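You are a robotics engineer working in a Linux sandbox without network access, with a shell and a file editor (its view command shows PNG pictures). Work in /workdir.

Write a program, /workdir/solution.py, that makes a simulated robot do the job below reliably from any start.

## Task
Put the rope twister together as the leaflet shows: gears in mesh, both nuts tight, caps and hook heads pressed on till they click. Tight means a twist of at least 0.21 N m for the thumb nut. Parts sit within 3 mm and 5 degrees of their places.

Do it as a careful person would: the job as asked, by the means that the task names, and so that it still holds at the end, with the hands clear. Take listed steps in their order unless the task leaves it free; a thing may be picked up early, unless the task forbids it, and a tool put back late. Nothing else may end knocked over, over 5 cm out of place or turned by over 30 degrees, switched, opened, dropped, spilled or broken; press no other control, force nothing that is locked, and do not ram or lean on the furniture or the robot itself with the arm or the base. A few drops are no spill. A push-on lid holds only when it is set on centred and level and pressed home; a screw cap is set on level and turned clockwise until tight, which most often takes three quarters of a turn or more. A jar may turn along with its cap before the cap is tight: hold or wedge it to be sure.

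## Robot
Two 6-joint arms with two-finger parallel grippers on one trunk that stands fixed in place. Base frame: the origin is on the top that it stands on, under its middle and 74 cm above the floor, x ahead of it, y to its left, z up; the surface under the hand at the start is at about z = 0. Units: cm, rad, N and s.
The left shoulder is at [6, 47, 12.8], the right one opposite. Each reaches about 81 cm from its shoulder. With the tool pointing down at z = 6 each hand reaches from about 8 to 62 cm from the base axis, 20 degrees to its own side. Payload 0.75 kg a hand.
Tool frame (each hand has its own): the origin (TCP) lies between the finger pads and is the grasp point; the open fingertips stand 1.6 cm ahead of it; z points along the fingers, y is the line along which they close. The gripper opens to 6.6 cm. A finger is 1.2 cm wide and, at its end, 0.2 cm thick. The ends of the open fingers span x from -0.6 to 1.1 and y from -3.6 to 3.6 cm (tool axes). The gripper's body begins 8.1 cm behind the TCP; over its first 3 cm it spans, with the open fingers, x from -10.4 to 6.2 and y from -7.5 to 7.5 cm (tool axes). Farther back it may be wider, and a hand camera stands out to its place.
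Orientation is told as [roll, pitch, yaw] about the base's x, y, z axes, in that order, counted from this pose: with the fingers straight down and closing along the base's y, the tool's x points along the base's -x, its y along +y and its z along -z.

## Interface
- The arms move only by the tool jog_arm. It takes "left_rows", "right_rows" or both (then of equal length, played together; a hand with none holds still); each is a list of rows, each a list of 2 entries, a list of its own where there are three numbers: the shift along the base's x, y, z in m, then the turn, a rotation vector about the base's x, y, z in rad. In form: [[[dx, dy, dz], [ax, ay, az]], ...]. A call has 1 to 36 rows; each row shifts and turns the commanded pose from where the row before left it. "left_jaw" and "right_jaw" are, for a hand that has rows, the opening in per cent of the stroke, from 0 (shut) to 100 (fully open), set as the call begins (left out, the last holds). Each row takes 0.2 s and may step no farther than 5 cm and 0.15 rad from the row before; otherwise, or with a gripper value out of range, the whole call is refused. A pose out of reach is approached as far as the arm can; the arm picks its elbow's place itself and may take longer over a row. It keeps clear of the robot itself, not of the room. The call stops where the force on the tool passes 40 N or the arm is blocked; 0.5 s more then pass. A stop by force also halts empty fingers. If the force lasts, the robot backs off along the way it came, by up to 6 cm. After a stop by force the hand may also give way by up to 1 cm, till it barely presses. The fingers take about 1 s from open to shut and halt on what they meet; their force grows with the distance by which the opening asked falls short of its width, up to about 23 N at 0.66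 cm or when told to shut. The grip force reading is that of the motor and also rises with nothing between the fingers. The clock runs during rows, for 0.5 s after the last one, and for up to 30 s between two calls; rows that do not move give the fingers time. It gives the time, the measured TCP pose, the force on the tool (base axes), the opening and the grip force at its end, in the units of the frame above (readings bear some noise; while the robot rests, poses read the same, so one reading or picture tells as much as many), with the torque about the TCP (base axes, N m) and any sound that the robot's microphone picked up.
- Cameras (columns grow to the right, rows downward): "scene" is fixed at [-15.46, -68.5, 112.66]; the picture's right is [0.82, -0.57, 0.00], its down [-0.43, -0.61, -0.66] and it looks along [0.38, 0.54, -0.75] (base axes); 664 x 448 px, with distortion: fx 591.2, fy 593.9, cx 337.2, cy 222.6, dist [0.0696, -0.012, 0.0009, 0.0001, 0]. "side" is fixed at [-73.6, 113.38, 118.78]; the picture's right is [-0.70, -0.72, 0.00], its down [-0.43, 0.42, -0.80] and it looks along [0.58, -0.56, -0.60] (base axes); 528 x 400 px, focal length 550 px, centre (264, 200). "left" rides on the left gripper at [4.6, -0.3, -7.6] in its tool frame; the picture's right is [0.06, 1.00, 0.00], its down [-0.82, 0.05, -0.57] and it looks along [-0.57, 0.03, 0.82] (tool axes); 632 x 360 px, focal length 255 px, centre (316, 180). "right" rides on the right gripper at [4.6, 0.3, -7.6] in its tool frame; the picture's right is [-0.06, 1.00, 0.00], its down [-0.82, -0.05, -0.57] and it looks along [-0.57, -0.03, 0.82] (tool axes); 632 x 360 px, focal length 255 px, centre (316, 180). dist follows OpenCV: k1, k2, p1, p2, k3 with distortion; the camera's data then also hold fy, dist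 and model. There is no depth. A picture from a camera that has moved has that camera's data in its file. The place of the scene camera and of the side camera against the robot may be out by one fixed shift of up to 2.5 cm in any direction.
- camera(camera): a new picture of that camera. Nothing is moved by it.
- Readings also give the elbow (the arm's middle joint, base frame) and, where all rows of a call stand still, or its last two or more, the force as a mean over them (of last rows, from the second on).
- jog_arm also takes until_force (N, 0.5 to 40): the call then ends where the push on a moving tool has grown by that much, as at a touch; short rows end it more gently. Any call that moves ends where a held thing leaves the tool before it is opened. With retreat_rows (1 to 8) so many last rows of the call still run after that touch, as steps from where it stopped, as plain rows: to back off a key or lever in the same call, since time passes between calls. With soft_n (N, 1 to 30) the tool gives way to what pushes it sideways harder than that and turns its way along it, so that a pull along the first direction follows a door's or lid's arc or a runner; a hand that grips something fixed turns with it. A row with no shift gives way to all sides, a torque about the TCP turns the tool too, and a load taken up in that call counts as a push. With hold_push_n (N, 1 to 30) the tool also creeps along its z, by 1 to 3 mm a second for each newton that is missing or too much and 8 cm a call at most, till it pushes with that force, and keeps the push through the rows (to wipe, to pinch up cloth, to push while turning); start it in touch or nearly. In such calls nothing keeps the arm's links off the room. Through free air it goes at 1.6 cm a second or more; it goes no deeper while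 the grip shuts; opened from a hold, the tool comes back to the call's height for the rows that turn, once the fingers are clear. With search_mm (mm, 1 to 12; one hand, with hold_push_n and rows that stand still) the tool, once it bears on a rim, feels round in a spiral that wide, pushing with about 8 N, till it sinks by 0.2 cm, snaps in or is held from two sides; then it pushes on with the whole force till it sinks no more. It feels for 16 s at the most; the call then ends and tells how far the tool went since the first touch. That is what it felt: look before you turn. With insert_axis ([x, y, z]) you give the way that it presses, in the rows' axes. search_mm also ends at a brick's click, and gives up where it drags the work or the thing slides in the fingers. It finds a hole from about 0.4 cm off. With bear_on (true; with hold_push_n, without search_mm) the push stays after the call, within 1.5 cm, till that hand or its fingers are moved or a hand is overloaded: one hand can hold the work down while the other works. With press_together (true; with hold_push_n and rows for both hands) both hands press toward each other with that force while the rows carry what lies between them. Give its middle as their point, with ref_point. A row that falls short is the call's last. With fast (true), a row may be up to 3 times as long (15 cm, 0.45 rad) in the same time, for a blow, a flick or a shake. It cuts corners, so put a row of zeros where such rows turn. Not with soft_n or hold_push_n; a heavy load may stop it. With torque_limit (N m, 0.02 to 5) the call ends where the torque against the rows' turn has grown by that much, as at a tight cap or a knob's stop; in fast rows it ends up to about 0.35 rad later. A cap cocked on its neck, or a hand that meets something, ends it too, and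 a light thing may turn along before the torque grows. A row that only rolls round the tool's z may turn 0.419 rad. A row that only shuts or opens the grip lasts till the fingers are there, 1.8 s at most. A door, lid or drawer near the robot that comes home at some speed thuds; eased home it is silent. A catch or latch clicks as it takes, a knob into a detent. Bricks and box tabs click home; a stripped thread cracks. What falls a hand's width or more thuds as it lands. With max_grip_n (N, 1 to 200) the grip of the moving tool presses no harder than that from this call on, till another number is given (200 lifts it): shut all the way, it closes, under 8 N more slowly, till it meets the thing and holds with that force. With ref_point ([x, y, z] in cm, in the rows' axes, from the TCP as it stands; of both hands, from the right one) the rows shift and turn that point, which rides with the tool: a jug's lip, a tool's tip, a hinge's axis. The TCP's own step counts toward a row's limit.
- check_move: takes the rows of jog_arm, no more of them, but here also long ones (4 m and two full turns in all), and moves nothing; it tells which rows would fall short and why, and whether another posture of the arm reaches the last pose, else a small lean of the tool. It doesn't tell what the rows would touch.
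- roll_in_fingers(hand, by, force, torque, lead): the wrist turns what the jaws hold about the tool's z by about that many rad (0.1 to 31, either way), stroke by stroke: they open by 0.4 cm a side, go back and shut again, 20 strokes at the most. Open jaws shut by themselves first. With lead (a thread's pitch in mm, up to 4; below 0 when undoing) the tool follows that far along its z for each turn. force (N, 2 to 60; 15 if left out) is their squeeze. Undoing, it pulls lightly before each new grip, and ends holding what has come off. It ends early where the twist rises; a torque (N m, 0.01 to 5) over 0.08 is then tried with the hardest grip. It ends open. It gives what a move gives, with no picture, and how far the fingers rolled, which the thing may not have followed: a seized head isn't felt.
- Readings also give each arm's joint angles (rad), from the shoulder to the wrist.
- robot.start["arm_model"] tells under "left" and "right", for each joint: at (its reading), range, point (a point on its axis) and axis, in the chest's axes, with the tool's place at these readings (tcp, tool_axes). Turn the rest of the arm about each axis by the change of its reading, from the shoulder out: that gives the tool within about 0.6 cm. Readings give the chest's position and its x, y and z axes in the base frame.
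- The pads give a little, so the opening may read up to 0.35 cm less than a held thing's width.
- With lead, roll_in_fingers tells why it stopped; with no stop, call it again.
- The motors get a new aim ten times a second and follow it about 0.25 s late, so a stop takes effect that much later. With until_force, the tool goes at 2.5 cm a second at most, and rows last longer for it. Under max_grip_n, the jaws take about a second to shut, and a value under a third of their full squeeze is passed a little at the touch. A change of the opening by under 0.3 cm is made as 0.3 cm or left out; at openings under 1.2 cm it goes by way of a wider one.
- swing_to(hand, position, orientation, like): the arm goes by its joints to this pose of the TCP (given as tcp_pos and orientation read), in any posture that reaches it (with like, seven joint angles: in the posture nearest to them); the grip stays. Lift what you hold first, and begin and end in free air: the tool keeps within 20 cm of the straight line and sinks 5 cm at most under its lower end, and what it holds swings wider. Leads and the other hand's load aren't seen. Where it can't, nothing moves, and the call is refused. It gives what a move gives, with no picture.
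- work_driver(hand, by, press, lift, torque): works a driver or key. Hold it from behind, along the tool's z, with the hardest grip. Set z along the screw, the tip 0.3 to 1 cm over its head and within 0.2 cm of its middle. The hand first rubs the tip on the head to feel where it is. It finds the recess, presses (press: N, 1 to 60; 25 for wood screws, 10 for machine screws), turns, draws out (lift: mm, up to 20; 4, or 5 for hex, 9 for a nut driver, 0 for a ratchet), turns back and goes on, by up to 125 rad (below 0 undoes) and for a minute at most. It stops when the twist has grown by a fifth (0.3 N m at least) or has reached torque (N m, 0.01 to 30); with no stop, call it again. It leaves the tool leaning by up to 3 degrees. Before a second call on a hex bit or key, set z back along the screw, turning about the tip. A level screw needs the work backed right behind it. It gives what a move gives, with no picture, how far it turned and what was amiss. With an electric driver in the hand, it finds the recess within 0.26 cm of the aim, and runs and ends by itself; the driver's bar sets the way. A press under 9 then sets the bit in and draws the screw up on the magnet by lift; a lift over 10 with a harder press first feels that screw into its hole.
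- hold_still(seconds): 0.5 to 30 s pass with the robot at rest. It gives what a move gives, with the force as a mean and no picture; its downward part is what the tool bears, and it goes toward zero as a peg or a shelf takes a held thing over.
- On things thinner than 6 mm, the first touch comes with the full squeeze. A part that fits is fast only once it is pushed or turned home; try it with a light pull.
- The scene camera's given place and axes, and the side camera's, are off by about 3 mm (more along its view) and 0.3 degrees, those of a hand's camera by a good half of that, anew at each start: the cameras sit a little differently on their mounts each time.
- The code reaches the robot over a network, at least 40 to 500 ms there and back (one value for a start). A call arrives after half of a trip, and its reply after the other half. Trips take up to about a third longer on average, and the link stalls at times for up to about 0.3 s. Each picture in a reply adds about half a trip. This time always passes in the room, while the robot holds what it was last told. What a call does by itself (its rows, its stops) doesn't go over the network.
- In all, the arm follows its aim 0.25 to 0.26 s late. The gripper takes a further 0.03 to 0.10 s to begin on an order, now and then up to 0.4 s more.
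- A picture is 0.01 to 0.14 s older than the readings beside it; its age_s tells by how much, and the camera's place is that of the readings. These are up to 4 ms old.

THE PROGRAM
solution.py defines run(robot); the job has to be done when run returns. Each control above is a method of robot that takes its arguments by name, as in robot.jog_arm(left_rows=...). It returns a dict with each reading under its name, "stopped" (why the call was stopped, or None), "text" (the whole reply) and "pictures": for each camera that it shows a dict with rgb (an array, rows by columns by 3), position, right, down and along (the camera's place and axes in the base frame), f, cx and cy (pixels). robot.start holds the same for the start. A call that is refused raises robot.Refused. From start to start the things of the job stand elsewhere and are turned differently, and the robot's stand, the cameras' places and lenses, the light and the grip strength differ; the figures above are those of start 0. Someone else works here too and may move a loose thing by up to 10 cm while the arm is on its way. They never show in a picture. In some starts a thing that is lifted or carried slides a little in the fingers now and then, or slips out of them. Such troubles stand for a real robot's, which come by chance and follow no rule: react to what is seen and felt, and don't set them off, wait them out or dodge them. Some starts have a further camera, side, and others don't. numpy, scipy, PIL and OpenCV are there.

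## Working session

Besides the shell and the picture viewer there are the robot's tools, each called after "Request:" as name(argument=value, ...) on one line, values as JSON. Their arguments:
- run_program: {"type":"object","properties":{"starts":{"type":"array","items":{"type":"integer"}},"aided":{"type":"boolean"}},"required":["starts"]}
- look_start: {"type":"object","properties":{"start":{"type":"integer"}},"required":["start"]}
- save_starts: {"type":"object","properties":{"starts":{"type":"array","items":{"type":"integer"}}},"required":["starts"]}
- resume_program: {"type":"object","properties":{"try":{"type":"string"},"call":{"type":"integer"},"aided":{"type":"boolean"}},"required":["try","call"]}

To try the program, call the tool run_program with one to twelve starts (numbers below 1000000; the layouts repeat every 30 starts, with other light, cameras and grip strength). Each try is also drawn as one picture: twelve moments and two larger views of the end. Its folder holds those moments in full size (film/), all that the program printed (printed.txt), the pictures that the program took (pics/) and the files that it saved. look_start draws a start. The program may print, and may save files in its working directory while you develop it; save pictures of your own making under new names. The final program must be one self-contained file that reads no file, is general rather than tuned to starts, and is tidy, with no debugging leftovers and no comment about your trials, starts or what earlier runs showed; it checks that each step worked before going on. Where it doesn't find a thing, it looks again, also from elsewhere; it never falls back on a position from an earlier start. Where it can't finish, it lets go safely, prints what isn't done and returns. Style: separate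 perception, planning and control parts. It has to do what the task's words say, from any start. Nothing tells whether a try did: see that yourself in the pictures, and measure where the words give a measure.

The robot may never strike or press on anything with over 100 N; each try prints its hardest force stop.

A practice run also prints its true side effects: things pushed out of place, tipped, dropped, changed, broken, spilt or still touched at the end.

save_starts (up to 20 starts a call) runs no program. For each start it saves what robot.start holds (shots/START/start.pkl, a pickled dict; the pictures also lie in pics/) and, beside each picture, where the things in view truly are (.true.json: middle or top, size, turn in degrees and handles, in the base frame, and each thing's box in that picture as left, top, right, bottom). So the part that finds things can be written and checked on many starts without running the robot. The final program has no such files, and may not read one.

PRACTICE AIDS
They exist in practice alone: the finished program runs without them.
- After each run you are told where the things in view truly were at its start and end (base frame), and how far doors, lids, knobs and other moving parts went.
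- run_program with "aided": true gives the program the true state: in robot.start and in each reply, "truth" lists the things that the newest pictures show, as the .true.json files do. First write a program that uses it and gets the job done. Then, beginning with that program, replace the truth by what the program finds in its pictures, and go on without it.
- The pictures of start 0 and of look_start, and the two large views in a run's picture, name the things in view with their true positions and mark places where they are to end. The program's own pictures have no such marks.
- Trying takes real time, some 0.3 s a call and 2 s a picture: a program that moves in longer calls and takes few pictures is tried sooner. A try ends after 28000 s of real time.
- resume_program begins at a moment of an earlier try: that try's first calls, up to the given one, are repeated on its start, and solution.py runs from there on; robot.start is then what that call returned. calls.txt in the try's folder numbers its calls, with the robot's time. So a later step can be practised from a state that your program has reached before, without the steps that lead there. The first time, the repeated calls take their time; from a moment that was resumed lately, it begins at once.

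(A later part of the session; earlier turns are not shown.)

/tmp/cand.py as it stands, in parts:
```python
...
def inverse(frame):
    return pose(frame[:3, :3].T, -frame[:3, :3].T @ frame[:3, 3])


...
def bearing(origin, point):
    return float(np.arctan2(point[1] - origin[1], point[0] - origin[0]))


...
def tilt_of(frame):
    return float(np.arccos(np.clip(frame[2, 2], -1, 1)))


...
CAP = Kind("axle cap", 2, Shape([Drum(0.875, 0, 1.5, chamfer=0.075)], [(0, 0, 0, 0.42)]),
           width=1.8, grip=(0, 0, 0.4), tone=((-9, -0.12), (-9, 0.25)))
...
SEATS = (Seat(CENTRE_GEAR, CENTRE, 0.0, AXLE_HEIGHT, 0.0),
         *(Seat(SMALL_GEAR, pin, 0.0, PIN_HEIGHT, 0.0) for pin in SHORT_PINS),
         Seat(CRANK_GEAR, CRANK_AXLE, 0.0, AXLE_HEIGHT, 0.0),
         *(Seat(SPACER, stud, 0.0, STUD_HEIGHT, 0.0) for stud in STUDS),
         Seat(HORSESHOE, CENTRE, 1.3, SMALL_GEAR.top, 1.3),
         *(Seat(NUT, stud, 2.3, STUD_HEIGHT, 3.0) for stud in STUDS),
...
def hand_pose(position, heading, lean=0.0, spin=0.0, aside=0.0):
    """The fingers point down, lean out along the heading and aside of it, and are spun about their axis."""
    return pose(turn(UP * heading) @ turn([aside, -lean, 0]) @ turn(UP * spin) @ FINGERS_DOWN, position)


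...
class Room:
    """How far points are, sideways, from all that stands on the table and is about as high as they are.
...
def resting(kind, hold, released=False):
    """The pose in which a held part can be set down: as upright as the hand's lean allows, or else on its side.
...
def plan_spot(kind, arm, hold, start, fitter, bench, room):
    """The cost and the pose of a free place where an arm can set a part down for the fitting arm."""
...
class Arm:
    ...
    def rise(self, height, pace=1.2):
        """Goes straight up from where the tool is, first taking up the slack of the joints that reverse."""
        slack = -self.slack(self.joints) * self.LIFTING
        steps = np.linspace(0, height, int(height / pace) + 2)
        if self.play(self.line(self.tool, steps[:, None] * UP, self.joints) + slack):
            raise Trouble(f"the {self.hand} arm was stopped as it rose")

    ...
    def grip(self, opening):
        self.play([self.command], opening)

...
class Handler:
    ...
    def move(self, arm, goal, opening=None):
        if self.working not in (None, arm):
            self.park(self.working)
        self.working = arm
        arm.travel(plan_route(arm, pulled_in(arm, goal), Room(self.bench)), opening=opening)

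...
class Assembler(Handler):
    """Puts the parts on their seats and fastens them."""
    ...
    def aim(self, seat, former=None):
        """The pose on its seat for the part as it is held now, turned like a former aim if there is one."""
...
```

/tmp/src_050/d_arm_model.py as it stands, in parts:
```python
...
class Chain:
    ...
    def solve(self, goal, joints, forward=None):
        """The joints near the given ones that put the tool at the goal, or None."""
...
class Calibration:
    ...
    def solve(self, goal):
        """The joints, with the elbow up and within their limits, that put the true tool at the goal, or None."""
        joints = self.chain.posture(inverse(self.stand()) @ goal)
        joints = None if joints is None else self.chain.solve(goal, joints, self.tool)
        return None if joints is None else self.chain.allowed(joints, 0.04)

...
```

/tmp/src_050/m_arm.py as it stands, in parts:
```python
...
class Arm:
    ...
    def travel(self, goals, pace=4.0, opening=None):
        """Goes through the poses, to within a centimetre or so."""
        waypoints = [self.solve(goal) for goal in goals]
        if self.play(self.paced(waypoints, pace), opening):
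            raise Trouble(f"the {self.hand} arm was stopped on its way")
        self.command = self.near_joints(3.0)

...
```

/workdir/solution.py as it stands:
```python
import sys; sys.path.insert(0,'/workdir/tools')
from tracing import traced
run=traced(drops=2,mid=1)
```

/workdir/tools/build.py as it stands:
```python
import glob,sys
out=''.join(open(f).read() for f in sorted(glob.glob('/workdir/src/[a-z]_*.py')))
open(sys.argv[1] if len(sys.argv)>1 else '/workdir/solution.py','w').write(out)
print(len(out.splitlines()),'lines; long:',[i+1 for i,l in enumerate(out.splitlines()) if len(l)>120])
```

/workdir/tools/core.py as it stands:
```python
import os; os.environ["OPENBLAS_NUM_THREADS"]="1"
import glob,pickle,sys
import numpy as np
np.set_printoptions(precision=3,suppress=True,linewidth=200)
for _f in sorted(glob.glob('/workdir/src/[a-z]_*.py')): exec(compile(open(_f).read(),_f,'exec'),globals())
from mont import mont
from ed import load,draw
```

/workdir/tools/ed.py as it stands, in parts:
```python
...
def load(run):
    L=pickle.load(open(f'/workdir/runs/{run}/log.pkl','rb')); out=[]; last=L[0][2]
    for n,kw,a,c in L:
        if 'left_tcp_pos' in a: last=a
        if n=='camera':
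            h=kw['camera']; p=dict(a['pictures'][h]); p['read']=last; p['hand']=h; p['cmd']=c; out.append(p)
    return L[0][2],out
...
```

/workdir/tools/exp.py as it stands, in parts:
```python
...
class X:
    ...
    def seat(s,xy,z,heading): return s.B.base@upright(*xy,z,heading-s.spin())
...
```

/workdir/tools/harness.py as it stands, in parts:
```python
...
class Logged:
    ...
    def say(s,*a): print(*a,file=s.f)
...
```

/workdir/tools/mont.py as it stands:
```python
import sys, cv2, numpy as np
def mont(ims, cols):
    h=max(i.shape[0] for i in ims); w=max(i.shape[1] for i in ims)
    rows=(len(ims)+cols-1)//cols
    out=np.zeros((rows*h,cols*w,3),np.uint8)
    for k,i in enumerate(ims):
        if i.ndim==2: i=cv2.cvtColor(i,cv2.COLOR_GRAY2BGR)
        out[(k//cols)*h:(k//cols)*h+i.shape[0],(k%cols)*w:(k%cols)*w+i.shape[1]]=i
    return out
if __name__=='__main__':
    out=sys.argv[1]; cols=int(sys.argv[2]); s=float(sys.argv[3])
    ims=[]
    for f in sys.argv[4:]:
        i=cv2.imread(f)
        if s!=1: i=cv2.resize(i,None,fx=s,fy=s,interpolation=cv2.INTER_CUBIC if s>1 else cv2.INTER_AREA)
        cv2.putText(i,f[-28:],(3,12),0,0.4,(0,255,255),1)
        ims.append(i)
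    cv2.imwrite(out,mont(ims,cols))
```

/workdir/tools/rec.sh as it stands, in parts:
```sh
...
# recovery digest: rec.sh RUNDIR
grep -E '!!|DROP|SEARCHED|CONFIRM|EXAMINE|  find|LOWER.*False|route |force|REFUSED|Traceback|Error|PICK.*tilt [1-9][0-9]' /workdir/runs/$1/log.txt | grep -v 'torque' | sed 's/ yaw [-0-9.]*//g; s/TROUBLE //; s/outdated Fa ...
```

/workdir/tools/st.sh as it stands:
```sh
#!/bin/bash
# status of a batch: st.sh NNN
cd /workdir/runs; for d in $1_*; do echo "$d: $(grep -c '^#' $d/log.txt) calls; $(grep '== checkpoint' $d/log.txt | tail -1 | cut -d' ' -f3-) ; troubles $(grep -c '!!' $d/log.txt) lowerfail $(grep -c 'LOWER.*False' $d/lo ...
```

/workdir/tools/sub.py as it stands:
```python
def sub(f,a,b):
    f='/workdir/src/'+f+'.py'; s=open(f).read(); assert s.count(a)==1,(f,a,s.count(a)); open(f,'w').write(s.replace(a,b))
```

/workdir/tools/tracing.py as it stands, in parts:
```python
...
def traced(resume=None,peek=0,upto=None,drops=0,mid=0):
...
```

```bash
cd /workdir; cp fallback_045.py.txt solution.py; bash tools/st.sh 050; for s in 406 415; do echo "== $s"; grep -E '!!|DROP|SEARCHED|CONFIRM|strange|Traceback' runs/050_start$s/log.txt | sed 's/ yaw [-0-9.]*//g; s/TROUBLE //; s/outdated False//' | cut -c1-170; done
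```

```text
050_start400: 763 calls; 1178 filled 15 hook head real 2220 cpu 333 ; troubles 3 lowerfail 0 stocks 6 
050_start401: 867 calls; 1354 filled 15 hook head real 2414 cpu 383 ; troubles 6 lowerfail 0 stocks 8 
050_start406: 1262 calls; 2070 filled 15 hook head real 3876 cpu 699 ; troubles 7 lowerfail 1 stocks 17 
050_start413: 963 calls; 1528 filled 15 hook head real 4038 cpu 1397 ; troubles 5 lowerfail 0 stocks 8 
050_start415: 1165 calls; 1886 filled 15 hook head real 4006 cpu 845 ; troubles 10 lowerfail 0 stocks 16 
== 406
DROP tipped small gear [([14.3, 21.0, 1.3], 114), ([63.1, -7.2, 2.0], 0), ([35.8, -3.9, 2.0], 0)]
!! a part is not where it should be
  strange [12 20] [14 21] [25 27] [25  8] [30 59] [24 18] [24 12] [ 29 -23]*
SEARCHED missing [] strays [('small gear', '[14.89 20.56 2.18] tilt 114.1')] 
CONFIRM small gear [19.8 24.2]
  strange [25 27] [24  8] [25 21] [33  6] [24 14] [24 16] [ 44 -23]* [ 30 -23]*
SEARCHED missing [] strays [] 
!! a part is not where it should be
CONFIRM small gear [61.7 -8.4]
  strange [25 26] [25  8] [25 22] [ 41 -23]* [42 22] [ 31 -23]*
SEARCHED missing [] strays [] 
!! a part is not where it should be
CONFIRM thumb nut [23.5  0. ]
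  strange [25 26] [25  8] [30 59] [25 12] [ 0 36]* [ 28 -23]*
SEARCHED missing [] strays [] 
DROP left 4/25 thumb nut [([39.0, 22.4, 5.0], 0), ([26.4, 2.9, 0.9], 0)]
!! dropped
CONFIRM thumb nut [25.  2.]
  strange [25 26] [25  8] [25 13] [ 41 -23]* [ 29 -23]*
SEARCHED missing [] strays [] 
!! the left arm was stopped as it rose
CONFIRM thumb nut [25.5  7.2]
  strange [22  1] [25 27] [25  8] [25 14] [ 30 -23]* [32 59]*
SEARCHED missing [] strays [('thumb nut', '[23.65 1.42 1.55] tilt 90.1')] 
CONFIRM thumb nut [22.2  2.1]
  strange [25 26] [24  8] [ 0 36]* [24 18] [24 12] [ 30 -23]* [31 59]*
SEARCHED missing [] strays [] 
DROP over axle cap [([37.4, 15.1, 3.7], 161), ([34.5, 19.7, 6.1], 0)]
!! a part is not where it should be
  strange [25 26] [24  8] [25 13] [25 17] [ 30 -23]*
SEARCHED missing [] strays [('axle cap', '[36.37 14.22 4.43] tilt 163.6')] 
CONFIRM axle cap [19.2 17.3]
  strange [25 27] [25  8] [25 13] [24 22] [ 29 -23]*
SEARCHED missing [] strays [('axle cap', '[19.31 18.07 1.02] tilt 90.0')] 
CONFIRM axle cap [19.9 17.8]
  strange [25  8] [25 26] [25 13] [-2 20] [ 31 -23]* [ 29 -23]*
SEARCHED missing [] strays [('axle cap', '[19.20 18.12 1.03] tilt 89.6')] 
CONFIRM axle cap [18.9 17.8]
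  strange [25 27] [25  8] [25 22] [ 29 -23]*
SEARCHED missing [] strays [('axle cap', '[18.99 17.18 1.04] tilt 90.8')] 
CONFIRM axle cap [20.3 16.5]
  strange [25 26] [24  8] [30 59] [24 22] [ 41 -23]* [ 29 -23]*
SEARCHED missing [] strays [('axle cap', '[19.46 16.63 1.08] tilt 91.7')] 
CONFIRM axle cap [18.9 16.8]
  strange [25 26] [25  8] [25 13] [ 30 -23]*
SEARCHED missing [] strays [('axle cap', '[19.33 16.32 1.01] tilt 91.8')] 
CONFIRM axle cap [20.1 15.6]
  strange [25 27] [25  8] [25 12] [ 0 36]* [31 59]* [ 30 -23]*
SEARCHED missing [] strays [('axle cap', '[20.12 15.64 1.69] tilt 179.8')] 
CONFIRM axle cap [18.9 17.2]
  strange [25 26] [25  8] [25 17] [ 30 -23]* [32 59]*
SEARCHED missing [] strays [('axle cap', '[19.03 18.01 0.98] tilt 89.8')] 
!! the axle cap could not be brought to the fitting hand
CONFIRM axle cap [19.4 18.1]
  strange [25 26] [25  7] [ 41 -23]* [25 13] [ 30 -23]*
SEARCHED missing [] strays [] 
== 415
!! the left arm was stopped as it rose
CONFIRM centre gear [20.8 22. ]
  strange [ 33 -27]*
SEARCHED missing [] strays [] 
DROP left 4/8 crank gear [([14.7, 12.4, 3.2], 0)]
!! dropped
DROP tipped crank gear [([14.7, 12.4, 3.2], 0)]
!! a part is not where it should be
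CONFIRM crank gear [14.8 12.7]
  strange [18 49]* [ 44 -27]* [ 31 -27]*
SEARCHED missing [] strays [] 
!! a part is not where it should be
CONFIRM crank gear [11.8  7.5]
  strange [16 53] [ 32 -27]*
SEARCHED missing [] strays [] 
!! a part is not where it should be
CONFIRM thumb nut [49.4  6.6]
  strange [16 52]* [ 32 -26]*
SEARCHED missing [] strays [('thumb nut', '[48.20 6.67 1.54] tilt 89.9')] 
  strange [40 30] [18 49] [ 32 -27]*
SEARCHED missing [] strays [('thumb nut', '[39.79 30.44 1.58] tilt 92.9')] 
!! the left arm was stopped as it rose
CONFIRM thumb nut [41.  29.1]
  strange [ 32 -27]*
SEARCHED missing [] strays [('thumb nut', '[40.99 29.10 1.85] tilt 179.7')] 
!! the fingers did not get round the thumb nut
CONFIRM thumb nut [41. 29.]
  strange [ 47 -27]*
SEARCHED missing [] strays [('thumb nut', '[41.00 29.07 1.84] tilt 179.9')] 
!! the fingers did not get round the thumb nut
CONFIRM thumb nut [40.9 29.1]
  strange [17 52]*
SEARCHED missing [] strays [('thumb nut', '[40.97 29.13 1.94] tilt 179.2')] 
  strange [41 30] [ 32 -27]*
SEARCHED missing [] strays [('thumb nut', '[42.17 30.04 1.55] tilt 91.0')] 
!! the fingers did not get round the thumb nut
  strange [41 30] [18 48]* [ 47 -27]* [ 31 -27]*
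SEARCHED missing [] strays [('thumb nut', '[42.15 30.04 1.61] tilt 92.4')] 
CONFIRM thumb nut [42.2 29.3]
  strange [16 52]* [ 32 -26]*
SEARCHED missing [] strays [] 
DROP tipped axle cap [([34.5, 14.7, 6.1], 0), ([51.4, -8.8, 0.9], 90)]
!! a part is not where it should be
CONFIRM axle cap [52.2 -8.4]
  strange [ 47 -27]* [ 33 -27]*
SEARCHED missing [] strays [('axle cap', '[51.18 -8.85 1.09] tilt 89.9')] 
CONFIRM axle cap [21.2  6.7]
  strange [17 50]* [ 32 -27]*
SEARCHED missing [] strays [('axle cap', '[20.96 6.14 1.00] tilt 90.7')] 
CONFIRM axle cap [22.4  6.9]
  strange [ 31 -27]* [ 47 -27]*
SEARCHED missing [] strays [('axle cap', '[21.72 6.99 1.01] tilt 90.3')] 
CONFIRM axle cap [22.6  7.3]
  strange [17 50]* [ 44 -27]*
SEARCHED missing [] strays [] 
```

```bash
cd /workdir; awk '/DROP over axle cap/{f=1} f' runs/050_start406/log.txt | grep -E 'PICK|SETDOWN|again|descended|  down|pinched|load|follow|SEARCHED|!!|find' | sed 's/outdated False//' | cut -c1-175 | head -90
```

```text
!! TROUBLE a part is not where it should be
  find axle cap 1.4 0.15 [26.77 24.18 2.17] yaw 76 tilt 73.0 TRUE [34.5, 19.7, 6.1] yaw -46.0 tilt 0
  find axle cap 1.1 0.13 [23.77 7.32 -0.18] yaw -32 tilt 82.2 TRUE [37.4, 15.1, 3.7] yaw 112.0 tilt 161
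  find axle cap 1.3 0.19 [27.38 14.77 2.57] yaw -19 tilt 87.0 TRUE [34.5, 19.7, 6.1] yaw -46.0 tilt 0
  find axle cap 0.7 0.13 [27.34 15.46 2.35] yaw -4 tilt 141.4 TRUE [34.5, 19.7, 6.1] yaw -46.0 tilt 0
  find axle cap 5.4 0.44 [30.15 -25.06 1.89] yaw 5 tilt 44.4 TRUE [37.4, 15.1, 3.7] yaw 112.0 tilt 161
  find axle cap 5.8 0.39 [36.37 14.22 4.43] yaw -52 tilt 163.6 TRUE [37.4, 15.1, 3.7] yaw 112.0 tilt 161
SEARCHED missing [] strays [('axle cap', '[36.37 14.22 4.43] yaw -52 tilt 163.6')] 
PICK axle cap left [36.37 14.22 4.43] yaw -52 tilt 163.6 lean 2.62 wt 0.44 op 1.6 cost 11.4 spot [19.00 17.00 0.00] yaw 8 tilt 0.0
  again True 0.82 [36.24 14.34 4.52] yaw -51 tilt 163.5 (-1.3 1.1 0.9|-51 -0 16) TRUE [37.4, 15.1, 3.7] yaw 112.0 tilt 161
  again True 0.86 [36.30 14.28 4.73] yaw -52 tilt 163.5 (0.6 -0.6 2.2|30 2 -9) TRUE [37.4, 15.1, 3.7] yaw 112.0 tilt 161
   descended (0.3 0.5 0.3|-3 -2 -2) 0.86
  down axle cap 0.86
  pinched (0.3 0.7 -0.1|-0 -0 6)
  load 30 [0.75 0.02 0.54] bias (-1.0 -0.2 1.9|-3 -4 -14)
  follow True 1.18 (-0.0 -0.2 0.2|-3 -63 -14) [36.27 14.26 8.88] yaw -53 tilt 161.4 TRUE [37.3, 15.1, 8.0] yaw 112.0 tilt 165
SETDOWN [19.00 17.00 0.00] yaw 8 tilt 0.0
  follow True 1.26 (-0.7 -0.1 0.0|-3 39 -18) [18.86 17.59 6.71] yaw -11 tilt 105.0 TRUE [20.1, 17.5, 6.3] yaw 164.0 tilt 107
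  find axle cap 9.6 0.66 [19.31 18.07 1.02] yaw -9 tilt 90.0 TRUE [20.5, 18.0, 0.9] yaw 172.0 tilt 90
SEARCHED missing [] strays [('axle cap', '[19.31 18.07 1.02] yaw -9 tilt 90.0')] 
PICK axle cap left [19.31 18.07 1.02] yaw -9 tilt 90.0 lean 1.05 wt 0.55 op 1.6 cost 3.1 spot [20.00 18.00 0.00] yaw 86 tilt 0.0
  again True 0.92 [19.22 18.08 1.18] yaw -9 tilt 90.0 (-0.9 0.1 1.6|0 -0 7) TRUE [20.5, 18.0, 0.9] yaw 172.0 tilt 90
  again True 0.95 [19.17 18.05 1.34] yaw -9 tilt 89.9 (-0.5 -0.4 1.6|-2 0 -6) TRUE [20.5, 18.0, 0.9] yaw 172.0 tilt 90
   descended (-1.0 2.0 -0.3|-1 -1 -3) 0.68
  down axle cap 0.90
  pinched (-0.8 0.5 0.1|0 -0 -0)
  load 42 [0.86 0.02 1.56] bias (2.1 -0.2 -1.9|1 148 -11)
  follow True 1.05 (0.1 -0.0 -0.2|-0 1 1) [18.95 18.07 5.55] yaw -9 tilt 89.7 TRUE [20.2, 18.0, 5.1] yaw 172.0 tilt 90
SETDOWN [20.00 18.00 0.00] yaw 86 tilt 0.0
  follow True 0.82 (0.8 -0.2 1.5|1 143 -15) [19.91 17.76 5.06] yaw 86 tilt 23.8 TRUE [21.7, 18.3, 5.7] yaw -85.0 tilt 15
  find axle cap 10.0 0.69 [19.20 18.12 1.03] yaw 69 tilt 89.6 TRUE [21.2, 18.5, 0.9] yaw -109.0 tilt 90
SEARCHED missing [] strays [('axle cap', '[19.20 18.12 1.03] yaw 69 tilt 89.6')] 
PICK axle cap left [19.20 18.12 1.03] yaw 69 tilt 89.6 lean 1.57 wt 0.07 op 1.6 cost 7.1 spot [19.00 18.00 0.00] yaw 114 tilt 0.0
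  again True 0.87 [19.17 18.06 1.03] yaw 69 tilt 89.6 (-0.3 -0.5 0.0|-1 -1 15) TRUE [21.2, 18.5, 0.9] yaw -109.0 tilt 90
  again True 0.80 [19.12 18.05 0.89] yaw 70 tilt 89.6 (-0.4 -0.2 -1.4|-0 -0 11) TRUE [21.2, 18.5, 0.9] yaw -109.0 tilt 90
   descended (-1.3 -0.0 0.9|3 2 -0) 0.56
  down axle cap 0.84
  pinched (-0.6 -1.5 -0.0|-0 -1 6)
  load 31 [-0.44  0.02  1.48] bias (-0.1 0.0 0.3|-0 9 -2)
  follow True 1.18 (-0.0 0.0 0.0|-0 0 -0) [18.98 17.84 5.04] yaw 70 tilt 89.5 TRUE [21.1, 18.3, 5.1] yaw -108.0 tilt 90
SETDOWN [19.00 18.00 0.00] yaw 114 tilt 0.0
  follow True 1.16 (-0.1 -0.0 0.2|0 -2 2) [19.09 17.02 5.64] yaw -175 tilt 89.1 TRUE [20.2, 18.6, 5.7] yaw 9.0 tilt 90
  find axle cap 8.0 0.61 [18.99 17.18 1.04] yaw 9 tilt 90.8 TRUE [20.2, 18.6, 0.9] yaw 9.0 tilt 90
SEARCHED missing [] strays [('axle cap', '[18.99 17.18 1.04] yaw 9 tilt 90.8')] 
PICK axle cap left [18.99 17.18 1.04] yaw 9 tilt 90.8 lean 1.05 wt 0.55 op 1.6 cost 3.2 spot [20.00 17.00 0.00] yaw -125 tilt 0.0
  again True 0.88 [19.05 17.22 1.21] yaw 9 tilt 90.8 (0.6 0.4 1.7|-0 0 11) TRUE [20.2, 18.6, 0.9] yaw 9.0 tilt 90
  again True 0.92 [19.07 17.21 1.41] yaw 9 tilt 90.7 (0.2 -0.1 2.0|3 0 -9) TRUE [20.2, 18.6, 0.9] yaw 9.0 tilt 90
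   descended (-0.3 -0.1 -0.2|4 5 1) 0.38
  down axle cap 0.72
  pinched (0.1 1.1 0.1|-0 -0 9)
  load 36 [ 0.98 -0.06  1.61] bias (1.9 -0.1 -1.4|1 154 -12)
  follow True 1.26 (0.1 0.1 -0.3|-0 -0 5) [18.93 17.17 5.64] yaw 9 tilt 90.8 TRUE [20.0, 18.5, 5.1] yaw 9.0 tilt 90
SETDOWN [20.00 17.00 0.00] yaw -125 tilt 0.0
  follow True 0.93 (0.1 -0.1 3.4|2 152 -25) [20.23 16.72 4.75] yaw -122 tilt 26.8 TRUE [22.0, 17.3, 5.3] yaw -103.0 tilt 17
  find axle cap 8.8 0.62 [19.46 16.63 1.08] yaw 68 tilt 91.7 TRUE [21.5, 17.1, 0.9] yaw -108.0 tilt 90
SEARCHED missing [] strays [('axle cap', '[19.46 16.63 1.08] yaw 68 tilt 91.7')] 
PICK axle cap left [19.46 16.63 1.08] yaw 68 tilt 91.7 lean 1.44 wt 0.16 op 1.6 cost 7.0 spot [19.00 17.00 0.00] yaw 83 tilt 0.0
  again True 0.85 [19.40 16.68 1.13] yaw 69 tilt 91.6 (-0.5 0.4 0.5|-1 -3 6) TRUE [21.5, 17.1, 0.9] yaw -108.0 tilt 90
  again True 0.80 [19.41 16.68 1.08] yaw 70 tilt 91.3 (0.1 0.1 -0.6|-1 -5 16) TRUE [21.5, 17.1, 0.9] yaw -108.0 tilt 90
   descended (-0.7 0.6 0.2|4 -6 1) 0.62
  down axle cap 0.74
  pinched (-0.3 0.3 -0.1|-0 -0 40)
  load 32 [0.93 0.01 1.04] bias (-1.3 0.2 1.7|-1 -169 29)
  follow True 1.18 (0.1 0.1 -0.6|-0 -106 5) [19.25 16.51 5.33] yaw 82 tilt 85.2 TRUE [21.4, 16.9, 5.2] yaw -107.0 tilt 90
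SETDOWN [19.00 17.00 0.00] yaw 83 tilt 0.0
  follow True 1.20 (-0.4 -0.0 1.8|1 -0 -12) [18.74 17.38 5.67] yaw 26 tilt 89.5 TRUE [20.4, 17.3, 5.4] yaw -157.0 tilt 94
  find axle cap 9.1 0.67 [19.33 16.32 1.01] yaw 23 tilt 91.8 TRUE [20.4, 17.7, 0.9] yaw -157.0 tilt 90
SEARCHED missing [] strays [('axle cap', '[19.33 16.32 1.01] yaw 23 tilt 91.8')] 
PICK axle cap left [19.33 16.32 1.01] yaw 23 tilt 91.8 lean 1.05 wt 0.57 op 1.6 cost 3.8 spot [20.00 16.00 0.00] yaw -141 tilt 0.0
  again True 0.80 [19.43 16.34 1.20] yaw 25 tilt 91.8 (0.9 0.2 1.8|-2 0 40) TRUE [20.4, 17.7, 0.9] yaw -157.0 tilt 90
  again True 0.73 [19.41 16.41 1.22] yaw 23 tilt 91.8 (-0.2 0.7 0.2|0 -1 -29) TRUE [20.4, 17.7, 0.9] yaw -157.0 tilt 90
   descended (-1.6 1.6 0.7|0 1 -3) 0.37
  down axle cap 0.77
  pinched (-2.0 -0.5 0.1|0 0 -8)
  load 34 [1.07 0.14 1.92] bias (1.1 0.2 -2.3|-1 25 -3)
  follow True 1.06 (0.6 -0.2 -1.2|2 0 -34) [19.17 16.23 5.54] yaw 23 tilt 91.4 TRUE [20.2, 17.4, 5.3] yaw -157.0 tilt 90
SETDOWN [20.00 16.00 0.00] yaw -141 tilt 0.0
  follow True 0.96 (1.6 -0.6 -1.0|2 120 -33) [19.67 15.71 4.83] yaw -137 tilt 24.4 TRUE [21.6, 16.1, 5.2] yaw 53.0 tilt 164
  find axle cap 12.7 0.77 [20.12 15.64 1.69] yaw -47 tilt 179.8 TRUE [21.7, 16.2, 0.9] yaw 51.0 tilt 166
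SEARCHED missing [] strays [('axle cap', '[20.12 15.64 1.69] yaw -47 tilt 179.8')] 
PICK axle cap left [20.12 15.64 1.69] yaw -47 tilt 179.8 lean 2.62 wt 0.52 op 1.6 cost 8.9 spot [19.00 17.00 0.00] yaw 53 tilt 0.0
  again True 0.97 [20.08 15.66 1.88] yaw -47 tilt 179.8 (-0.4 0.3 1.9|0 0 -0) TRUE [21.7, 16.2, 0.9] yaw 51.0 tilt 166
  again True 0.88 [20.05 15.64 1.83] yaw -47 tilt 179.8 (-0.4 -0.2 -0.5|0 -0 0) TRUE [21.7, 16.2, 0.9] yaw 51.0 tilt 166
   descended (-0.3 0.3 -0.4|-6 2 4) 0.75
  down axle cap 0.91
  pinched (-0.1 0.1 -0.1|0 0 -0)
  load 31 [0.72 0.   0.52] bias (-0.2 0.0 0.3|1 38 4)
  follow True 1.14 (-0.2 0.0 0.5|1 9 4) [19.99 15.47 6.01] yaw -48 tilt 179.4 TRUE [21.3, 16.1, 5.1] yaw 51.0 tilt 180
SETDOWN [19.00 17.00 0.00] yaw 53 tilt 0.0
  follow True 1.07 (0.0 0.0 -0.0|1 6 5) [19.07 17.41 6.44] yaw -33 tilt 106.2 TRUE [20.3, 17.3, 6.0] yaw 6.0 tilt 106
```

```bash
cd /workdir; grep -h -B1 "stopped as it rose" runs/050_start*/log.txt | cut -c1-330
```

```text
# 869 t1933 jog_ l 5 [ 0.33 -0.44  6.45]  -> [26.16, 2.01, 5.89] F [0.5, -2.4, 0.4] op 0.0 stopped in row 5 (left hand): the held thing left the tool; the commanded pose is now the measured one stopped in row 5 (left hand): the held thing left the tool; the commanded pose is now the measured one
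!! TROUBLE the left arm was stopped as it rose
--
# 92 t202 jog_ l 5 [ 0.19 -0.37  5.36]  -> [20.63, 21.96, 7.35] F [1.8, -3.8, 1.3] op 0.0 stopped in row 5 (left hand): the held thing left the tool; the commanded pose is now the measured one stopped in row 5 (left hand): the held thing left the tool; the commanded pose is now the measured one
!! TROUBLE the left arm was stopped as it rose
--
# 732 t1952 jog_ l 5 [ 0.4  -0.18  5.99]  -> [40.31, 29.14, 6.09] F [-2.7, 0.2, 0.2] op 0.0 stopped in row 5 (left hand): the held thing left the tool; the commanded pose is now the measured one stopped in row 5 (left hand): the held thing left the tool; the commanded pose is now the measured one
!! TROUBLE the left arm was stopped as it rose
```

```bash
cd /workdir; python3 - <<'EOF'
import sys; sys.path.insert(0,'tools')
from sub import sub
sub('h_plan','def resting(kind, hold, released=False):','def resting(kind, hold, released=False, leeway=0.0):')
sub('h_plan','''    Released, it settles onto its foot or its side."""''','''    Released, it settles onto its foot or its side. The leeway is added to the tilt from which it finds its foot."""''')
sub('h_plan','(tilt > kind.steadiness)','(tilt > kind.steadiness + leeway)')
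sub('p_control','''        kind = arm.load.kind

        def rest():
            return spot @ resting(kind, inverse(arm.load.pose))
''','''        kind = arm.load.kind
        on_foot = tilt_of(resting(kind, inverse(arm.load.pose), released=True)) < 1

        def rest():
            return spot @ resting(kind, inverse(arm.load.pose), leeway=0.2 if on_foot else -0.2)
''')
EOF
python3 tools/build.py /tmp/cand.py; rm -rf /tmp/src_051; cp -r src /tmp/src_051
cat > solution.py <<'EOF'
import sys; sys.path.insert(0,'/workdir/tools')
import tracing, core
from core import *
def sabotage(R,count):
    plan=set(core.SEATS); aim=Assembler.aim
    def aim2(a,seat,former=None):
        target=aim(a,seat,former); arm=a.fitter
        if former is None and seat in plan:
            plan.remove(seat); room=Room(a.bench); spot=plan_spot(seat.kind,arm,inverse(arm.load.pose),np.array([22.,20.]),arm,a.bench,room)[1]
            a.move(arm,hand_pose([*spot[:2,3],7],bearing(arm.chain.shoulder,spot[:2,3]),-0.4))
            a.move(arm,hand_pose([*spot[:2,3],4.5],bearing(arm.chain.shoulder,spot[:2,3]),1.0))
            arm.grip(arm.opening+.5); arm.rise(3); arm.grip(0); R.camera(camera='scene')
            R.say('DROP',seat.kind.name,[(t['centre'],t.get('tilt')) for t in R.truth or [] if t['name']==seat.kind.name])
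        return target
    Assembler.aim=aim2
tracing.sabotage=sabotage
core.SEATS=tracing.SEATS=tuple(s for s in SEATS if s.kind is CAP)
run=tracing.traced(drops=1)
EOF
```

```text
2446 lines; long: []
```

Request:
run_program(starts=[436,422,424], aided=true)

```text
start 436: the program ran to its end; ended at 735 s after 354 calls; force stops 0; side effects: none; picture: runs/051_start436/film.png
truly, at the start (base frame, cm): centre gear middle [15.0, 29.5, 1.7], turned -161.0 degrees; crank gear middle [26.4, -0.4, 3.2], turned -64.0 degrees; horseshoe plate middle [38.6, 39.7, 0.5], turned 136.0 degrees; small gear middle [19.9, 10.0, 2.0], turned -51.0 degrees; small gear middle [63.1, -7.2, 2.0], turned 56.0 degrees; small gear middle [35.8, -3.9, 2.0], turned -102.0 degrees; plate spacer middle [23.0, 33.7, 0.7], turned 101.0 degrees; plate spacer middle [25.9, 46.0, 0.7], turned -2.0 degrees; hook head middle [38.5, 1.8, 2.1], turned -166.0 degrees; hook head middle [46.5, 25.1, 2.1], turned -44.0 degrees; hook head middle [43.0, -9.8, 2.1], turned -139.0 degrees; thumb nut middle [19.3, 18.5, 0.9], turned 156.0 degrees; axle cap middle [47.0, 2.2, 0.8], turned -165.0 degrees; thumb nut middle [28.9, -11.0, 0.9], turned 179.0 degrees; axle cap middle [45.0, -2.5, 0.8], turned -137.0 degrees; dowel blank middle [47.0, -47.7, 2.8], turned -90.0 degrees
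truly, at the end (base frame, cm): centre gear middle [15.0, 29.5, 1.7], turned -161.0 degrees; crank gear middle [26.4, -0.4, 3.2], turned -64.0 degrees; horseshoe plate middle [38.6, 39.7, 0.5], turned 136.0 degrees; small gear middle [13.4, 16.3, 2.0], turned -43.0 degrees; small gear middle [63.1, -7.2, 2.0], turned 56.0 degrees; small gear middle [35.8, -3.9, 2.0], turned -102.0 degrees; plate spacer middle [23.0, 33.7, 0.7], turned 101.0 degrees; plate spacer middle [25.9, 46.0, 0.7], turned -2.0 degrees; hook head middle [38.5, 1.8, 2.1], turned -166.0 degrees; hook head middle [46.5, 25.1, 2.1], turned -44.0 degrees; hook head middle [43.0, -9.8, 2.1], turned -139.0 degrees; thumb nut middle [19.3, 18.5, 0.9], turned 156.0 degrees; axle cap middle [34.5, 19.7, 6.1], turned -119.0 degrees; thumb nut middle [28.9, -11.0, 0.9], turned 179.0 degrees; axle cap middle [34.5, 13.0, 6.1], turned -121.0 degrees; guide bridge middle [31.5, -25.8, 1.1], turned -90.0 degrees

start 422: the program ran to its end; ended at 777 s after 335 calls; force stops 0; side effects: none; picture: runs/051_start422/film.png
truly, at the start (base frame, cm): centre gear middle [33.9, 30.4, 1.7], turned -162.0 degrees; crank gear middle [25.2, -8.1, 3.2], turned 63.0 degrees; horseshoe plate middle [22.3, 44.8, 0.5], turned 170.0 degrees; small gear middle [39.6, -19.6, 2.0], turned 120.0 degrees; small gear middle [26.2, -17.9, 2.0], turned 79.0 degrees; small gear middle [18.7, 18.4, 2.0], turned -93.0 degrees; plate spacer middle [46.6, 15.4, 0.7], turned 2.0 degrees; plate spacer middle [22.8, 32.6, 0.7], turned -170.0 degrees; hook head middle [47.7, 33.8, 2.1], turned -161.0 degrees; hook head middle [44.8, -5.5, 2.1], turned -146.0 degrees; hook head middle [23.7, 23.2, 2.1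], turned 96.0 degrees; thumb nut middle [15.8, 0.7, 0.9], turned 97.0 degrees; axle cap middle [24.7, -0.3, 0.8], turned 138.0 degrees; thumb nut middle [46.8, -15.2, 0.9], turned 23.0 degrees; axle cap middle [34.7, -6.1, 0.8], turned -8.0 degrees; rope twister leaflet middle [61.7, 12.8, 13.3], turned -90.0 degrees
truly, at the end (base frame, cm): centre gear middle [33.9, 30.4, 1.7], turned -162.0 degrees; crank gear middle [25.2, -8.1, 3.2], turned 63.0 degrees; horseshoe plate middle [22.3, 44.8, 0.5], turned 170.0 degrees; small gear middle [39.6, -19.6, 2.0], turned 120.0 degrees; small gear middle [26.2, -17.9, 2.0], turned 79.0 degrees; small gear middle [18.7, 18.4, 2.0], turned -93.0 degrees; plate spacer middle [46.6, 15.4, 0.7], turned 2.0 degrees; plate spacer middle [22.8, 32.6, 0.7], turned -170.0 degrees; hook head middle [47.7, 33.8, 2.1], turned -161.0 degrees; hook head middle [44.8, -5.5, 2.1], turned -146.0 degrees; hook head middle [23.7, 23.2, 2.1], turned 96.0 degrees; thumb nut middle [15.8, 0.7, 0.9], turned 97.0 degrees; axle cap middle [34.5, 14.7, 6.1], turned 163.0 degrees; thumb nut middle [46.8, -15.2, 0.9], turned 23.0 degrees; axle cap middle [34.5, 8.0, 6.1], turned 15.0 degrees; guide bridge middle [31.5, -30.8, 1.1], turned -90.0 degrees

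start 424: the program ran to its end; ended at 716 s after 323 calls; force stops 0; side effects: none; picture: runs/051_start424/film.png
truly, at the start (base frame, cm): centre gear middle [21.7, 34.4, 1.7], turned 113.0 degrees; crank gear middle [19.7, 18.6, 3.2], turned 27.0 degrees; horseshoe plate middle [38.2, 34.5, 0.5], turned 79.0 degrees; small gear middle [30.1, -21.2, 2.0], turned 66.0 degrees; small gear middle [54.5, -21.0, 2.0], turned -41.0 degrees; small gear middle [38.8, -5.1, 2.0], turned 105.0 degrees; plate spacer middle [22.4, 10.8, 0.7], turned 74.0 degrees; plate spacer middle [46.5, 21.4, 0.7], turned 109.0 degrees; hook head middle [34.3, 46.9, 2.1], turned 124.0 degrees; hook head middle [25.5, 44.3, 2.1], turned 122.0 degrees; hook head middle [46.9, -6.3, 2.1], turned 17.0 degrees; thumb nut middle [29.1, -8.1, 0.9], turned -53.0 degrees; axle cap middle [47.3, 2.1, 0.8], turned 30.0 degrees; thumb nut middle [20.8, 2.3, 0.9], turned 124.0 degrees; axle cap middle [25.6, -3.5, 0.8], turned 97.0 degrees; dowel blank middle [47.0, -52.7, 2.8], turned -90.0 degrees
truly, at the end (base frame, cm): centre gear middle [21.7, 34.4, 1.7], turned 113.0 degrees; crank gear middle [19.7, 18.6, 3.2], turned 27.0 degrees; horseshoe plate middle [38.2, 34.5, 0.5], turned 79.0 degrees; small gear middle [30.1, -21.2, 2.0], turned 66.0 degrees; small gear middle [54.5, -21.0, 2.0], turned -41.0 degrees; small gear middle [38.8, -5.1, 2.0], turned 105.0 degrees; plate spacer middle [22.4, 10.8, 0.7], turned 74.0 degrees; plate spacer middle [46.5, 21.4, 0.7], turned 109.0 degrees; hook head middle [34.3, 46.9, 2.1], turned 124.0 degrees; hook head middle [25.5, 44.3, 2.1], turned 122.0 degrees; hook head middle [46.9, -6.3, 2.1], turned 17.0 degrees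; thumb nut middle [29.1, -8.1, 0.9], turned -53.0 degrees; axle cap middle [34.5, 7.9, 6.1], turned 101.0 degrees; thumb nut middle [20.8, 2.3, 0.9], turned 124.0 degrees; axle cap middle [34.5, 14.7, 6.1], turned 130.0 degrees; guide bridge middle [31.5, -30.8, 1.1], turned -90.0 degrees
```

```bash
cd /workdir; cp fallback_045.py.txt solution.py; for s in 436 422 424; do echo == $s; grep -E 'DROP|PICK|SEARCHED|!!|Traceback|follow.*tilt [1-9][0-9]' runs/051_start$s/log.txt | sed 's/outdated False//; s/ yaw [-0-9.]*//g' | cut -c1-150; done
```

```text
== 436
PICK axle cap left [45.61 1.22 0.00] tilt 0.0 lean 0.35 wt 0.35 op 1.6 cost 2.0 spot [45.00 16.00 0.00] tilt 0.0
PICK axle cap left [45.23 15.88 0.00] tilt 0.0 lean 0.00 wt 0.00 op 1.6 cost 0.1 
!! TROUBLE the left arm cannot reach [21. 23.  4.]
SEARCHED missing [] strays [] 
PICK axle cap left [21.49 22.97 0.00] tilt 0.0 lean 0.00 wt 0.00 op 1.6 cost 0.0 
PICK axle cap right [43.58 -3.29 0.00] tilt 0.0 lean 0.35 wt 0.35 op 1.6 cost 2.0 spot [20.00 8.00 0.00] tilt 0.0
PICK axle cap left [20.10 7.87 0.00] tilt 0.0 lean 0.00 wt 0.00 op 1.6 cost 0.0 
!! TROUBLE the left arm cannot reach [21. 23.  4.]
SEARCHED missing [] strays [] 
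PICK axle cap left [21.04 22.81 0.00] tilt 0.0 lean 0.00 wt 0.00 op 1.6 cost 0.0 
== 422
PICK axle cap left [25.21 0.05 0.00] tilt 0.0 lean 0.00 wt 0.00 op 1.6 cost 0.0 
!! TROUBLE the left arm cannot reach [22. 13. 10.]
SEARCHED missing [] strays [] 
PICK axle cap left [22.04 11.88 0.00] tilt 0.0 lean 0.00 wt 0.00 op 1.6 cost 0.0 
PICK axle cap right [35.37 -5.46 0.00] tilt 0.0 lean 0.00 wt 0.00 op 1.6 cost 1.5 spot [23.00 0.00 0.00] tilt 0.0
PICK axle cap left [22.92 -0.21 0.00] tilt 0.0 lean 0.00 wt 0.00 op 1.6 cost 0.0 
!! TROUBLE the left arm cannot reach [22. 13. 10.]
SEARCHED missing [] strays [] 
PICK axle cap left [22.08 11.88 0.00] tilt 0.0 lean 0.00 wt 0.00 op 1.6 cost 0.0 
== 424
PICK axle cap left [25.52 -3.35 0.00] tilt 0.0 lean 0.00 wt 0.00 op 1.6 cost 0.1 
!! TROUBLE the left arm cannot reach [22. 26.  4.]
SEARCHED missing [] strays [] 
PICK axle cap left [22.15 25.58 0.00] tilt 0.0 lean 0.00 wt 0.00 op 1.6 cost 0.0 
PICK axle cap left [47.40 2.80 0.00] tilt 0.0 lean 0.35 wt 0.35 op 1.6 cost 2.0 spot [46.00 17.00 0.00] tilt 0.0
PICK axle cap left [46.06 16.76 0.00] tilt 0.0 lean 0.00 wt 0.00 op 1.6 cost 0.1 
!! TROUBLE the left arm cannot reach [22. 26.  4.]
SEARCHED missing [] strays [] 
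PICK axle cap left [22.30 26.07 0.00] tilt 0.0 lean 0.00 wt 0.00 op 1.6 cost 0.0 
```

```bash
cd /workdir; cat > solution.py <<'EOF'
import sys; sys.path.insert(0,'/workdir/tools')
import tracing, core
from core import *
def sabotage(R,count):
    plan=set(core.SEATS); aim=Assembler.aim
    def aim2(a,seat,former=None):
        target=aim(a,seat,former); arm=a.fitter
        if former is None and seat in plan:
            plan.remove(seat); room=Room(a.bench); spot=plan_spot(seat.kind,arm,inverse(arm.load.pose),np.array([22.,20.]),arm,a.bench,room)[1]
            h=bearing(arm.chain.shoulder,spot[:2,3])
            a.move(arm,hand_pose([*spot[:2,3],8],h))
            T=next(T for T in [hand_pose([*spot[:2,3],z],h,l,s) for l,s,z in ((-1.0,0,5),(-.9,0,5),(.9,0,5),(.8,0,5),(.7,0,7),(-.7,0,7))] if arm.calibration.solve(T) is not None)
            arm.travel([T])
            arm.grip(arm.opening+.5); arm.rise(3); arm.grip(0); R.camera(camera='scene')
            R.say('DROP',seat.kind.name,[(t['centre'],t.get('tilt')) for t in R.truth or [] if t['name']==seat.kind.name])
        return target
    Assembler.aim=aim2
tracing.sabotage=sabotage
core.SEATS=tracing.SEATS=tuple(s for s in SEATS if s.kind is CAP)
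run=tracing.traced(drops=1)
EOF
```

```text
(no output)
```

Request:
run_program(starts=[436,422,424], aided=true)

```text
start 436: the program ran to its end; ended at 1516 s after 713 calls; force stops 0; side effects: none; picture: runs/052_start436/film.png
truly, at the start (base frame, cm): centre gear middle [15.0, 29.5, 1.7], turned -161.0 degrees; crank gear middle [26.4, -0.4, 3.2], turned -64.0 degrees; horseshoe plate middle [38.6, 39.7, 0.5], turned 136.0 degrees; small gear middle [19.9, 10.0, 2.0], turned -51.0 degrees; small gear middle [63.1, -7.2, 2.0], turned 56.0 degrees; small gear middle [35.8, -3.9, 2.0], turned -102.0 degrees; plate spacer middle [23.0, 33.7, 0.7], turned 101.0 degrees; plate spacer middle [25.9, 46.0, 0.7], turned -2.0 degrees; hook head middle [38.5, 1.8, 2.1], turned -166.0 degrees; hook head middle [46.5, 25.1, 2.1], turned -44.0 degrees; hook head middle [43.0, -9.8, 2.1], turned -139.0 degrees; thumb nut middle [19.3, 18.5, 0.9], turned 156.0 degrees; axle cap middle [47.0, 2.2, 0.8], turned -165.0 degrees; thumb nut middle [28.9, -11.0, 0.9], turned 179.0 degrees; axle cap middle [45.0, -2.5, 0.8], turned -137.0 degrees; dowel blank middle [47.0, -47.7, 2.8], turned -90.0 degrees
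truly, at the end (base frame, cm): centre gear middle [15.0, 29.5, 1.7], turned -161.0 degrees; crank gear middle [26.4, -0.4, 3.2], turned -64.0 degrees; horseshoe plate middle [38.6, 39.7, 0.5], turned 136.0 degrees; small gear middle [19.9, 10.0, 2.0], turned -51.0 degrees; small gear middle [63.1, -7.2, 2.0], turned 56.0 degrees; small gear middle [35.8, -3.9, 2.0], turned -102.0 degrees; plate spacer middle [23.0, 33.7, 0.7], turned 101.0 degrees; plate spacer middle [25.9, 46.0, 0.7], turned -2.0 degrees; hook head middle [38.5, 1.8, 2.1], turned -166.0 degrees; hook head middle [46.5, 25.1, 2.1], turned -44.0 degrees; hook head middle [43.0, -9.8, 2.1], turned -139.0 degrees; thumb nut middle [19.3, 18.5, 0.9], turned 156.0 degrees; axle cap middle [34.5, 19.7, 6.1], turned 18.0 degrees; thumb nut middle [28.9, -11.0, 0.9], turned 179.0 degrees; axle cap middle [34.5, 13.0, 6.1], turned -103.0 degrees; guide bridge middle [31.5, -25.8, 1.1], turned -90.0 degrees

start 422: the program ran to its end; ended at 226 s after 115 calls; force stops 0; side effects: none; picture: runs/052_start422/film.png
truly, at the start (base frame, cm): centre gear middle [33.9, 30.4, 1.7], turned -162.0 degrees; crank gear middle [25.2, -8.1, 3.2], turned 63.0 degrees; horseshoe plate middle [22.3, 44.8, 0.5], turned 170.0 degrees; small gear middle [39.6, -19.6, 2.0], turned 120.0 degrees; small gear middle [26.2, -17.9, 2.0], turned 79.0 degrees; small gear middle [18.7, 18.4, 2.0], turned -93.0 degrees; plate spacer middle [46.6, 15.4, 0.7], turned 2.0 degrees; plate spacer middle [22.8, 32.6, 0.7], turned -170.0 degrees; hook head middle [47.7, 33.8, 2.1], turned -161.0 degrees; hook head middle [44.8, -5.5, 2.1], turned -146.0 degrees; hook head middle [23.7, 23.2, 2.1],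 turned 96.0 degrees; thumb nut middle [15.8, 0.7, 0.9], turned 97.0 degrees; axle cap middle [24.7, -0.3, 0.8], turned 138.0 degrees; thumb nut middle [46.8, -15.2, 0.9], turned 23.0 degrees; axle cap middle [34.7, -6.1, 0.8], turned -8.0 degrees; rope twister leaflet middle [61.7, 12.8, 13.3], turned -90.0 degrees
truly, at the end (base frame, cm): centre gear middle [33.9, 30.4, 1.7], turned -162.0 degrees; crank gear middle [25.2, -8.1, 3.2], turned 63.0 degrees; horseshoe plate middle [22.3, 44.8, 0.5], turned 170.0 degrees; small gear middle [39.6, -19.6, 2.0], turned 120.0 degrees; small gear middle [26.2, -17.9, 2.0], turned 79.0 degrees; small gear middle [18.7, 18.4, 2.0], turned -93.0 degrees; plate spacer middle [46.6, 15.4, 0.7], turned 2.0 degrees; plate spacer middle [22.8, 32.6, 0.7], turned -170.0 degrees; hook head middle [47.7, 33.8, 2.1], turned -161.0 degrees; hook head middle [44.8, -5.5, 2.1], turned -146.0 degrees; hook head middle [23.7, 23.2, 2.1], turned 96.0 degrees; thumb nut middle [15.8, 0.7, 0.9], turned 97.0 degrees; axle cap middle [20.7, 14.7, 0.8], turned 148.0 degrees; thumb nut middle [46.8, -15.2, 0.9], turned 23.0 degrees; axle cap middle [34.7, -6.1, 0.8], turned -8.0 degrees; guide bridge middle [31.5, -30.8, 1.1], turned -90.0 degrees
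Stopped: the left arm cannot reach [22. 12. 11.]. Not fitted: axle cap, axle cap.

start 424: the program ran to its end; ended at 896 s after 395 calls; force stops 0; side effects: none; picture: runs/052_start424/film.png
truly, at the start (base frame, cm): centre gear middle [21.7, 34.4, 1.7], turned 113.0 degrees; crank gear middle [19.7, 18.6, 3.2], turned 27.0 degrees; horseshoe plate middle [38.2, 34.5, 0.5], turned 79.0 degrees; small gear middle [30.1, -21.2, 2.0], turned 66.0 degrees; small gear middle [54.5, -21.0, 2.0], turned -41.0 degrees; small gear middle [38.8, -5.1, 2.0], turned 105.0 degrees; plate spacer middle [22.4, 10.8, 0.7], turned 74.0 degrees; plate spacer middle [46.5, 21.4, 0.7], turned 109.0 degrees; hook head middle [34.3, 46.9, 2.1], turned 124.0 degrees; hook head middle [25.5, 44.3, 2.1], turned 122.0 degrees; hook head middle [46.9, -6.3, 2.1], turned 17.0 degrees; thumb nut middle [29.1, -8.1, 0.9], turned -53.0 degrees; axle cap middle [47.3, 2.1, 0.8], turned 30.0 degrees; thumb nut middle [20.8, 2.3, 0.9], turned 124.0 degrees; axle cap middle [25.6, -3.5, 0.8], turned 97.0 degrees; dowel blank middle [47.0, -52.7, 2.8], turned -90.0 degrees
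truly, at the end (base frame, cm): centre gear middle [21.7, 34.4, 1.7], turned 113.0 degrees; crank gear middle [19.6, 18.3, 3.2], turned 26.0 degrees; horseshoe plate middle [38.2, 34.5, 0.5], turned 79.0 degrees; small gear middle [30.1, -21.2, 2.0], turned 66.0 degrees; small gear middle [54.5, -21.0, 2.0], turned -41.0 degrees; small gear middle [38.8, -5.1, 2.0], turned 105.0 degrees; plate spacer middle [22.4, 10.8, 0.7], turned 74.0 degrees; plate spacer middle [46.5, 21.4, 0.7], turned 109.0 degrees; hook head middle [34.3, 46.9, 2.1], turned 124.0 degrees; hook head middle [25.5, 44.3, 2.1], turned 122.0 degrees; hook head middle [46.9, -6.3, 2.1], turned 17.0 degrees; thumb nut middle [29.1, -8.1, 0.9], turned -53.0 degrees; axle cap middle [34.5, 8.0, 6.1], turned 143.0 degrees; thumb nut middle [20.8, 2.3, 0.9], turned 124.0 degrees; axle cap middle [34.5, 14.8, 6.1], turned 143.0 degrees; guide bridge middle [31.5, -30.8, 1.1], turned -90.0 degrees
```

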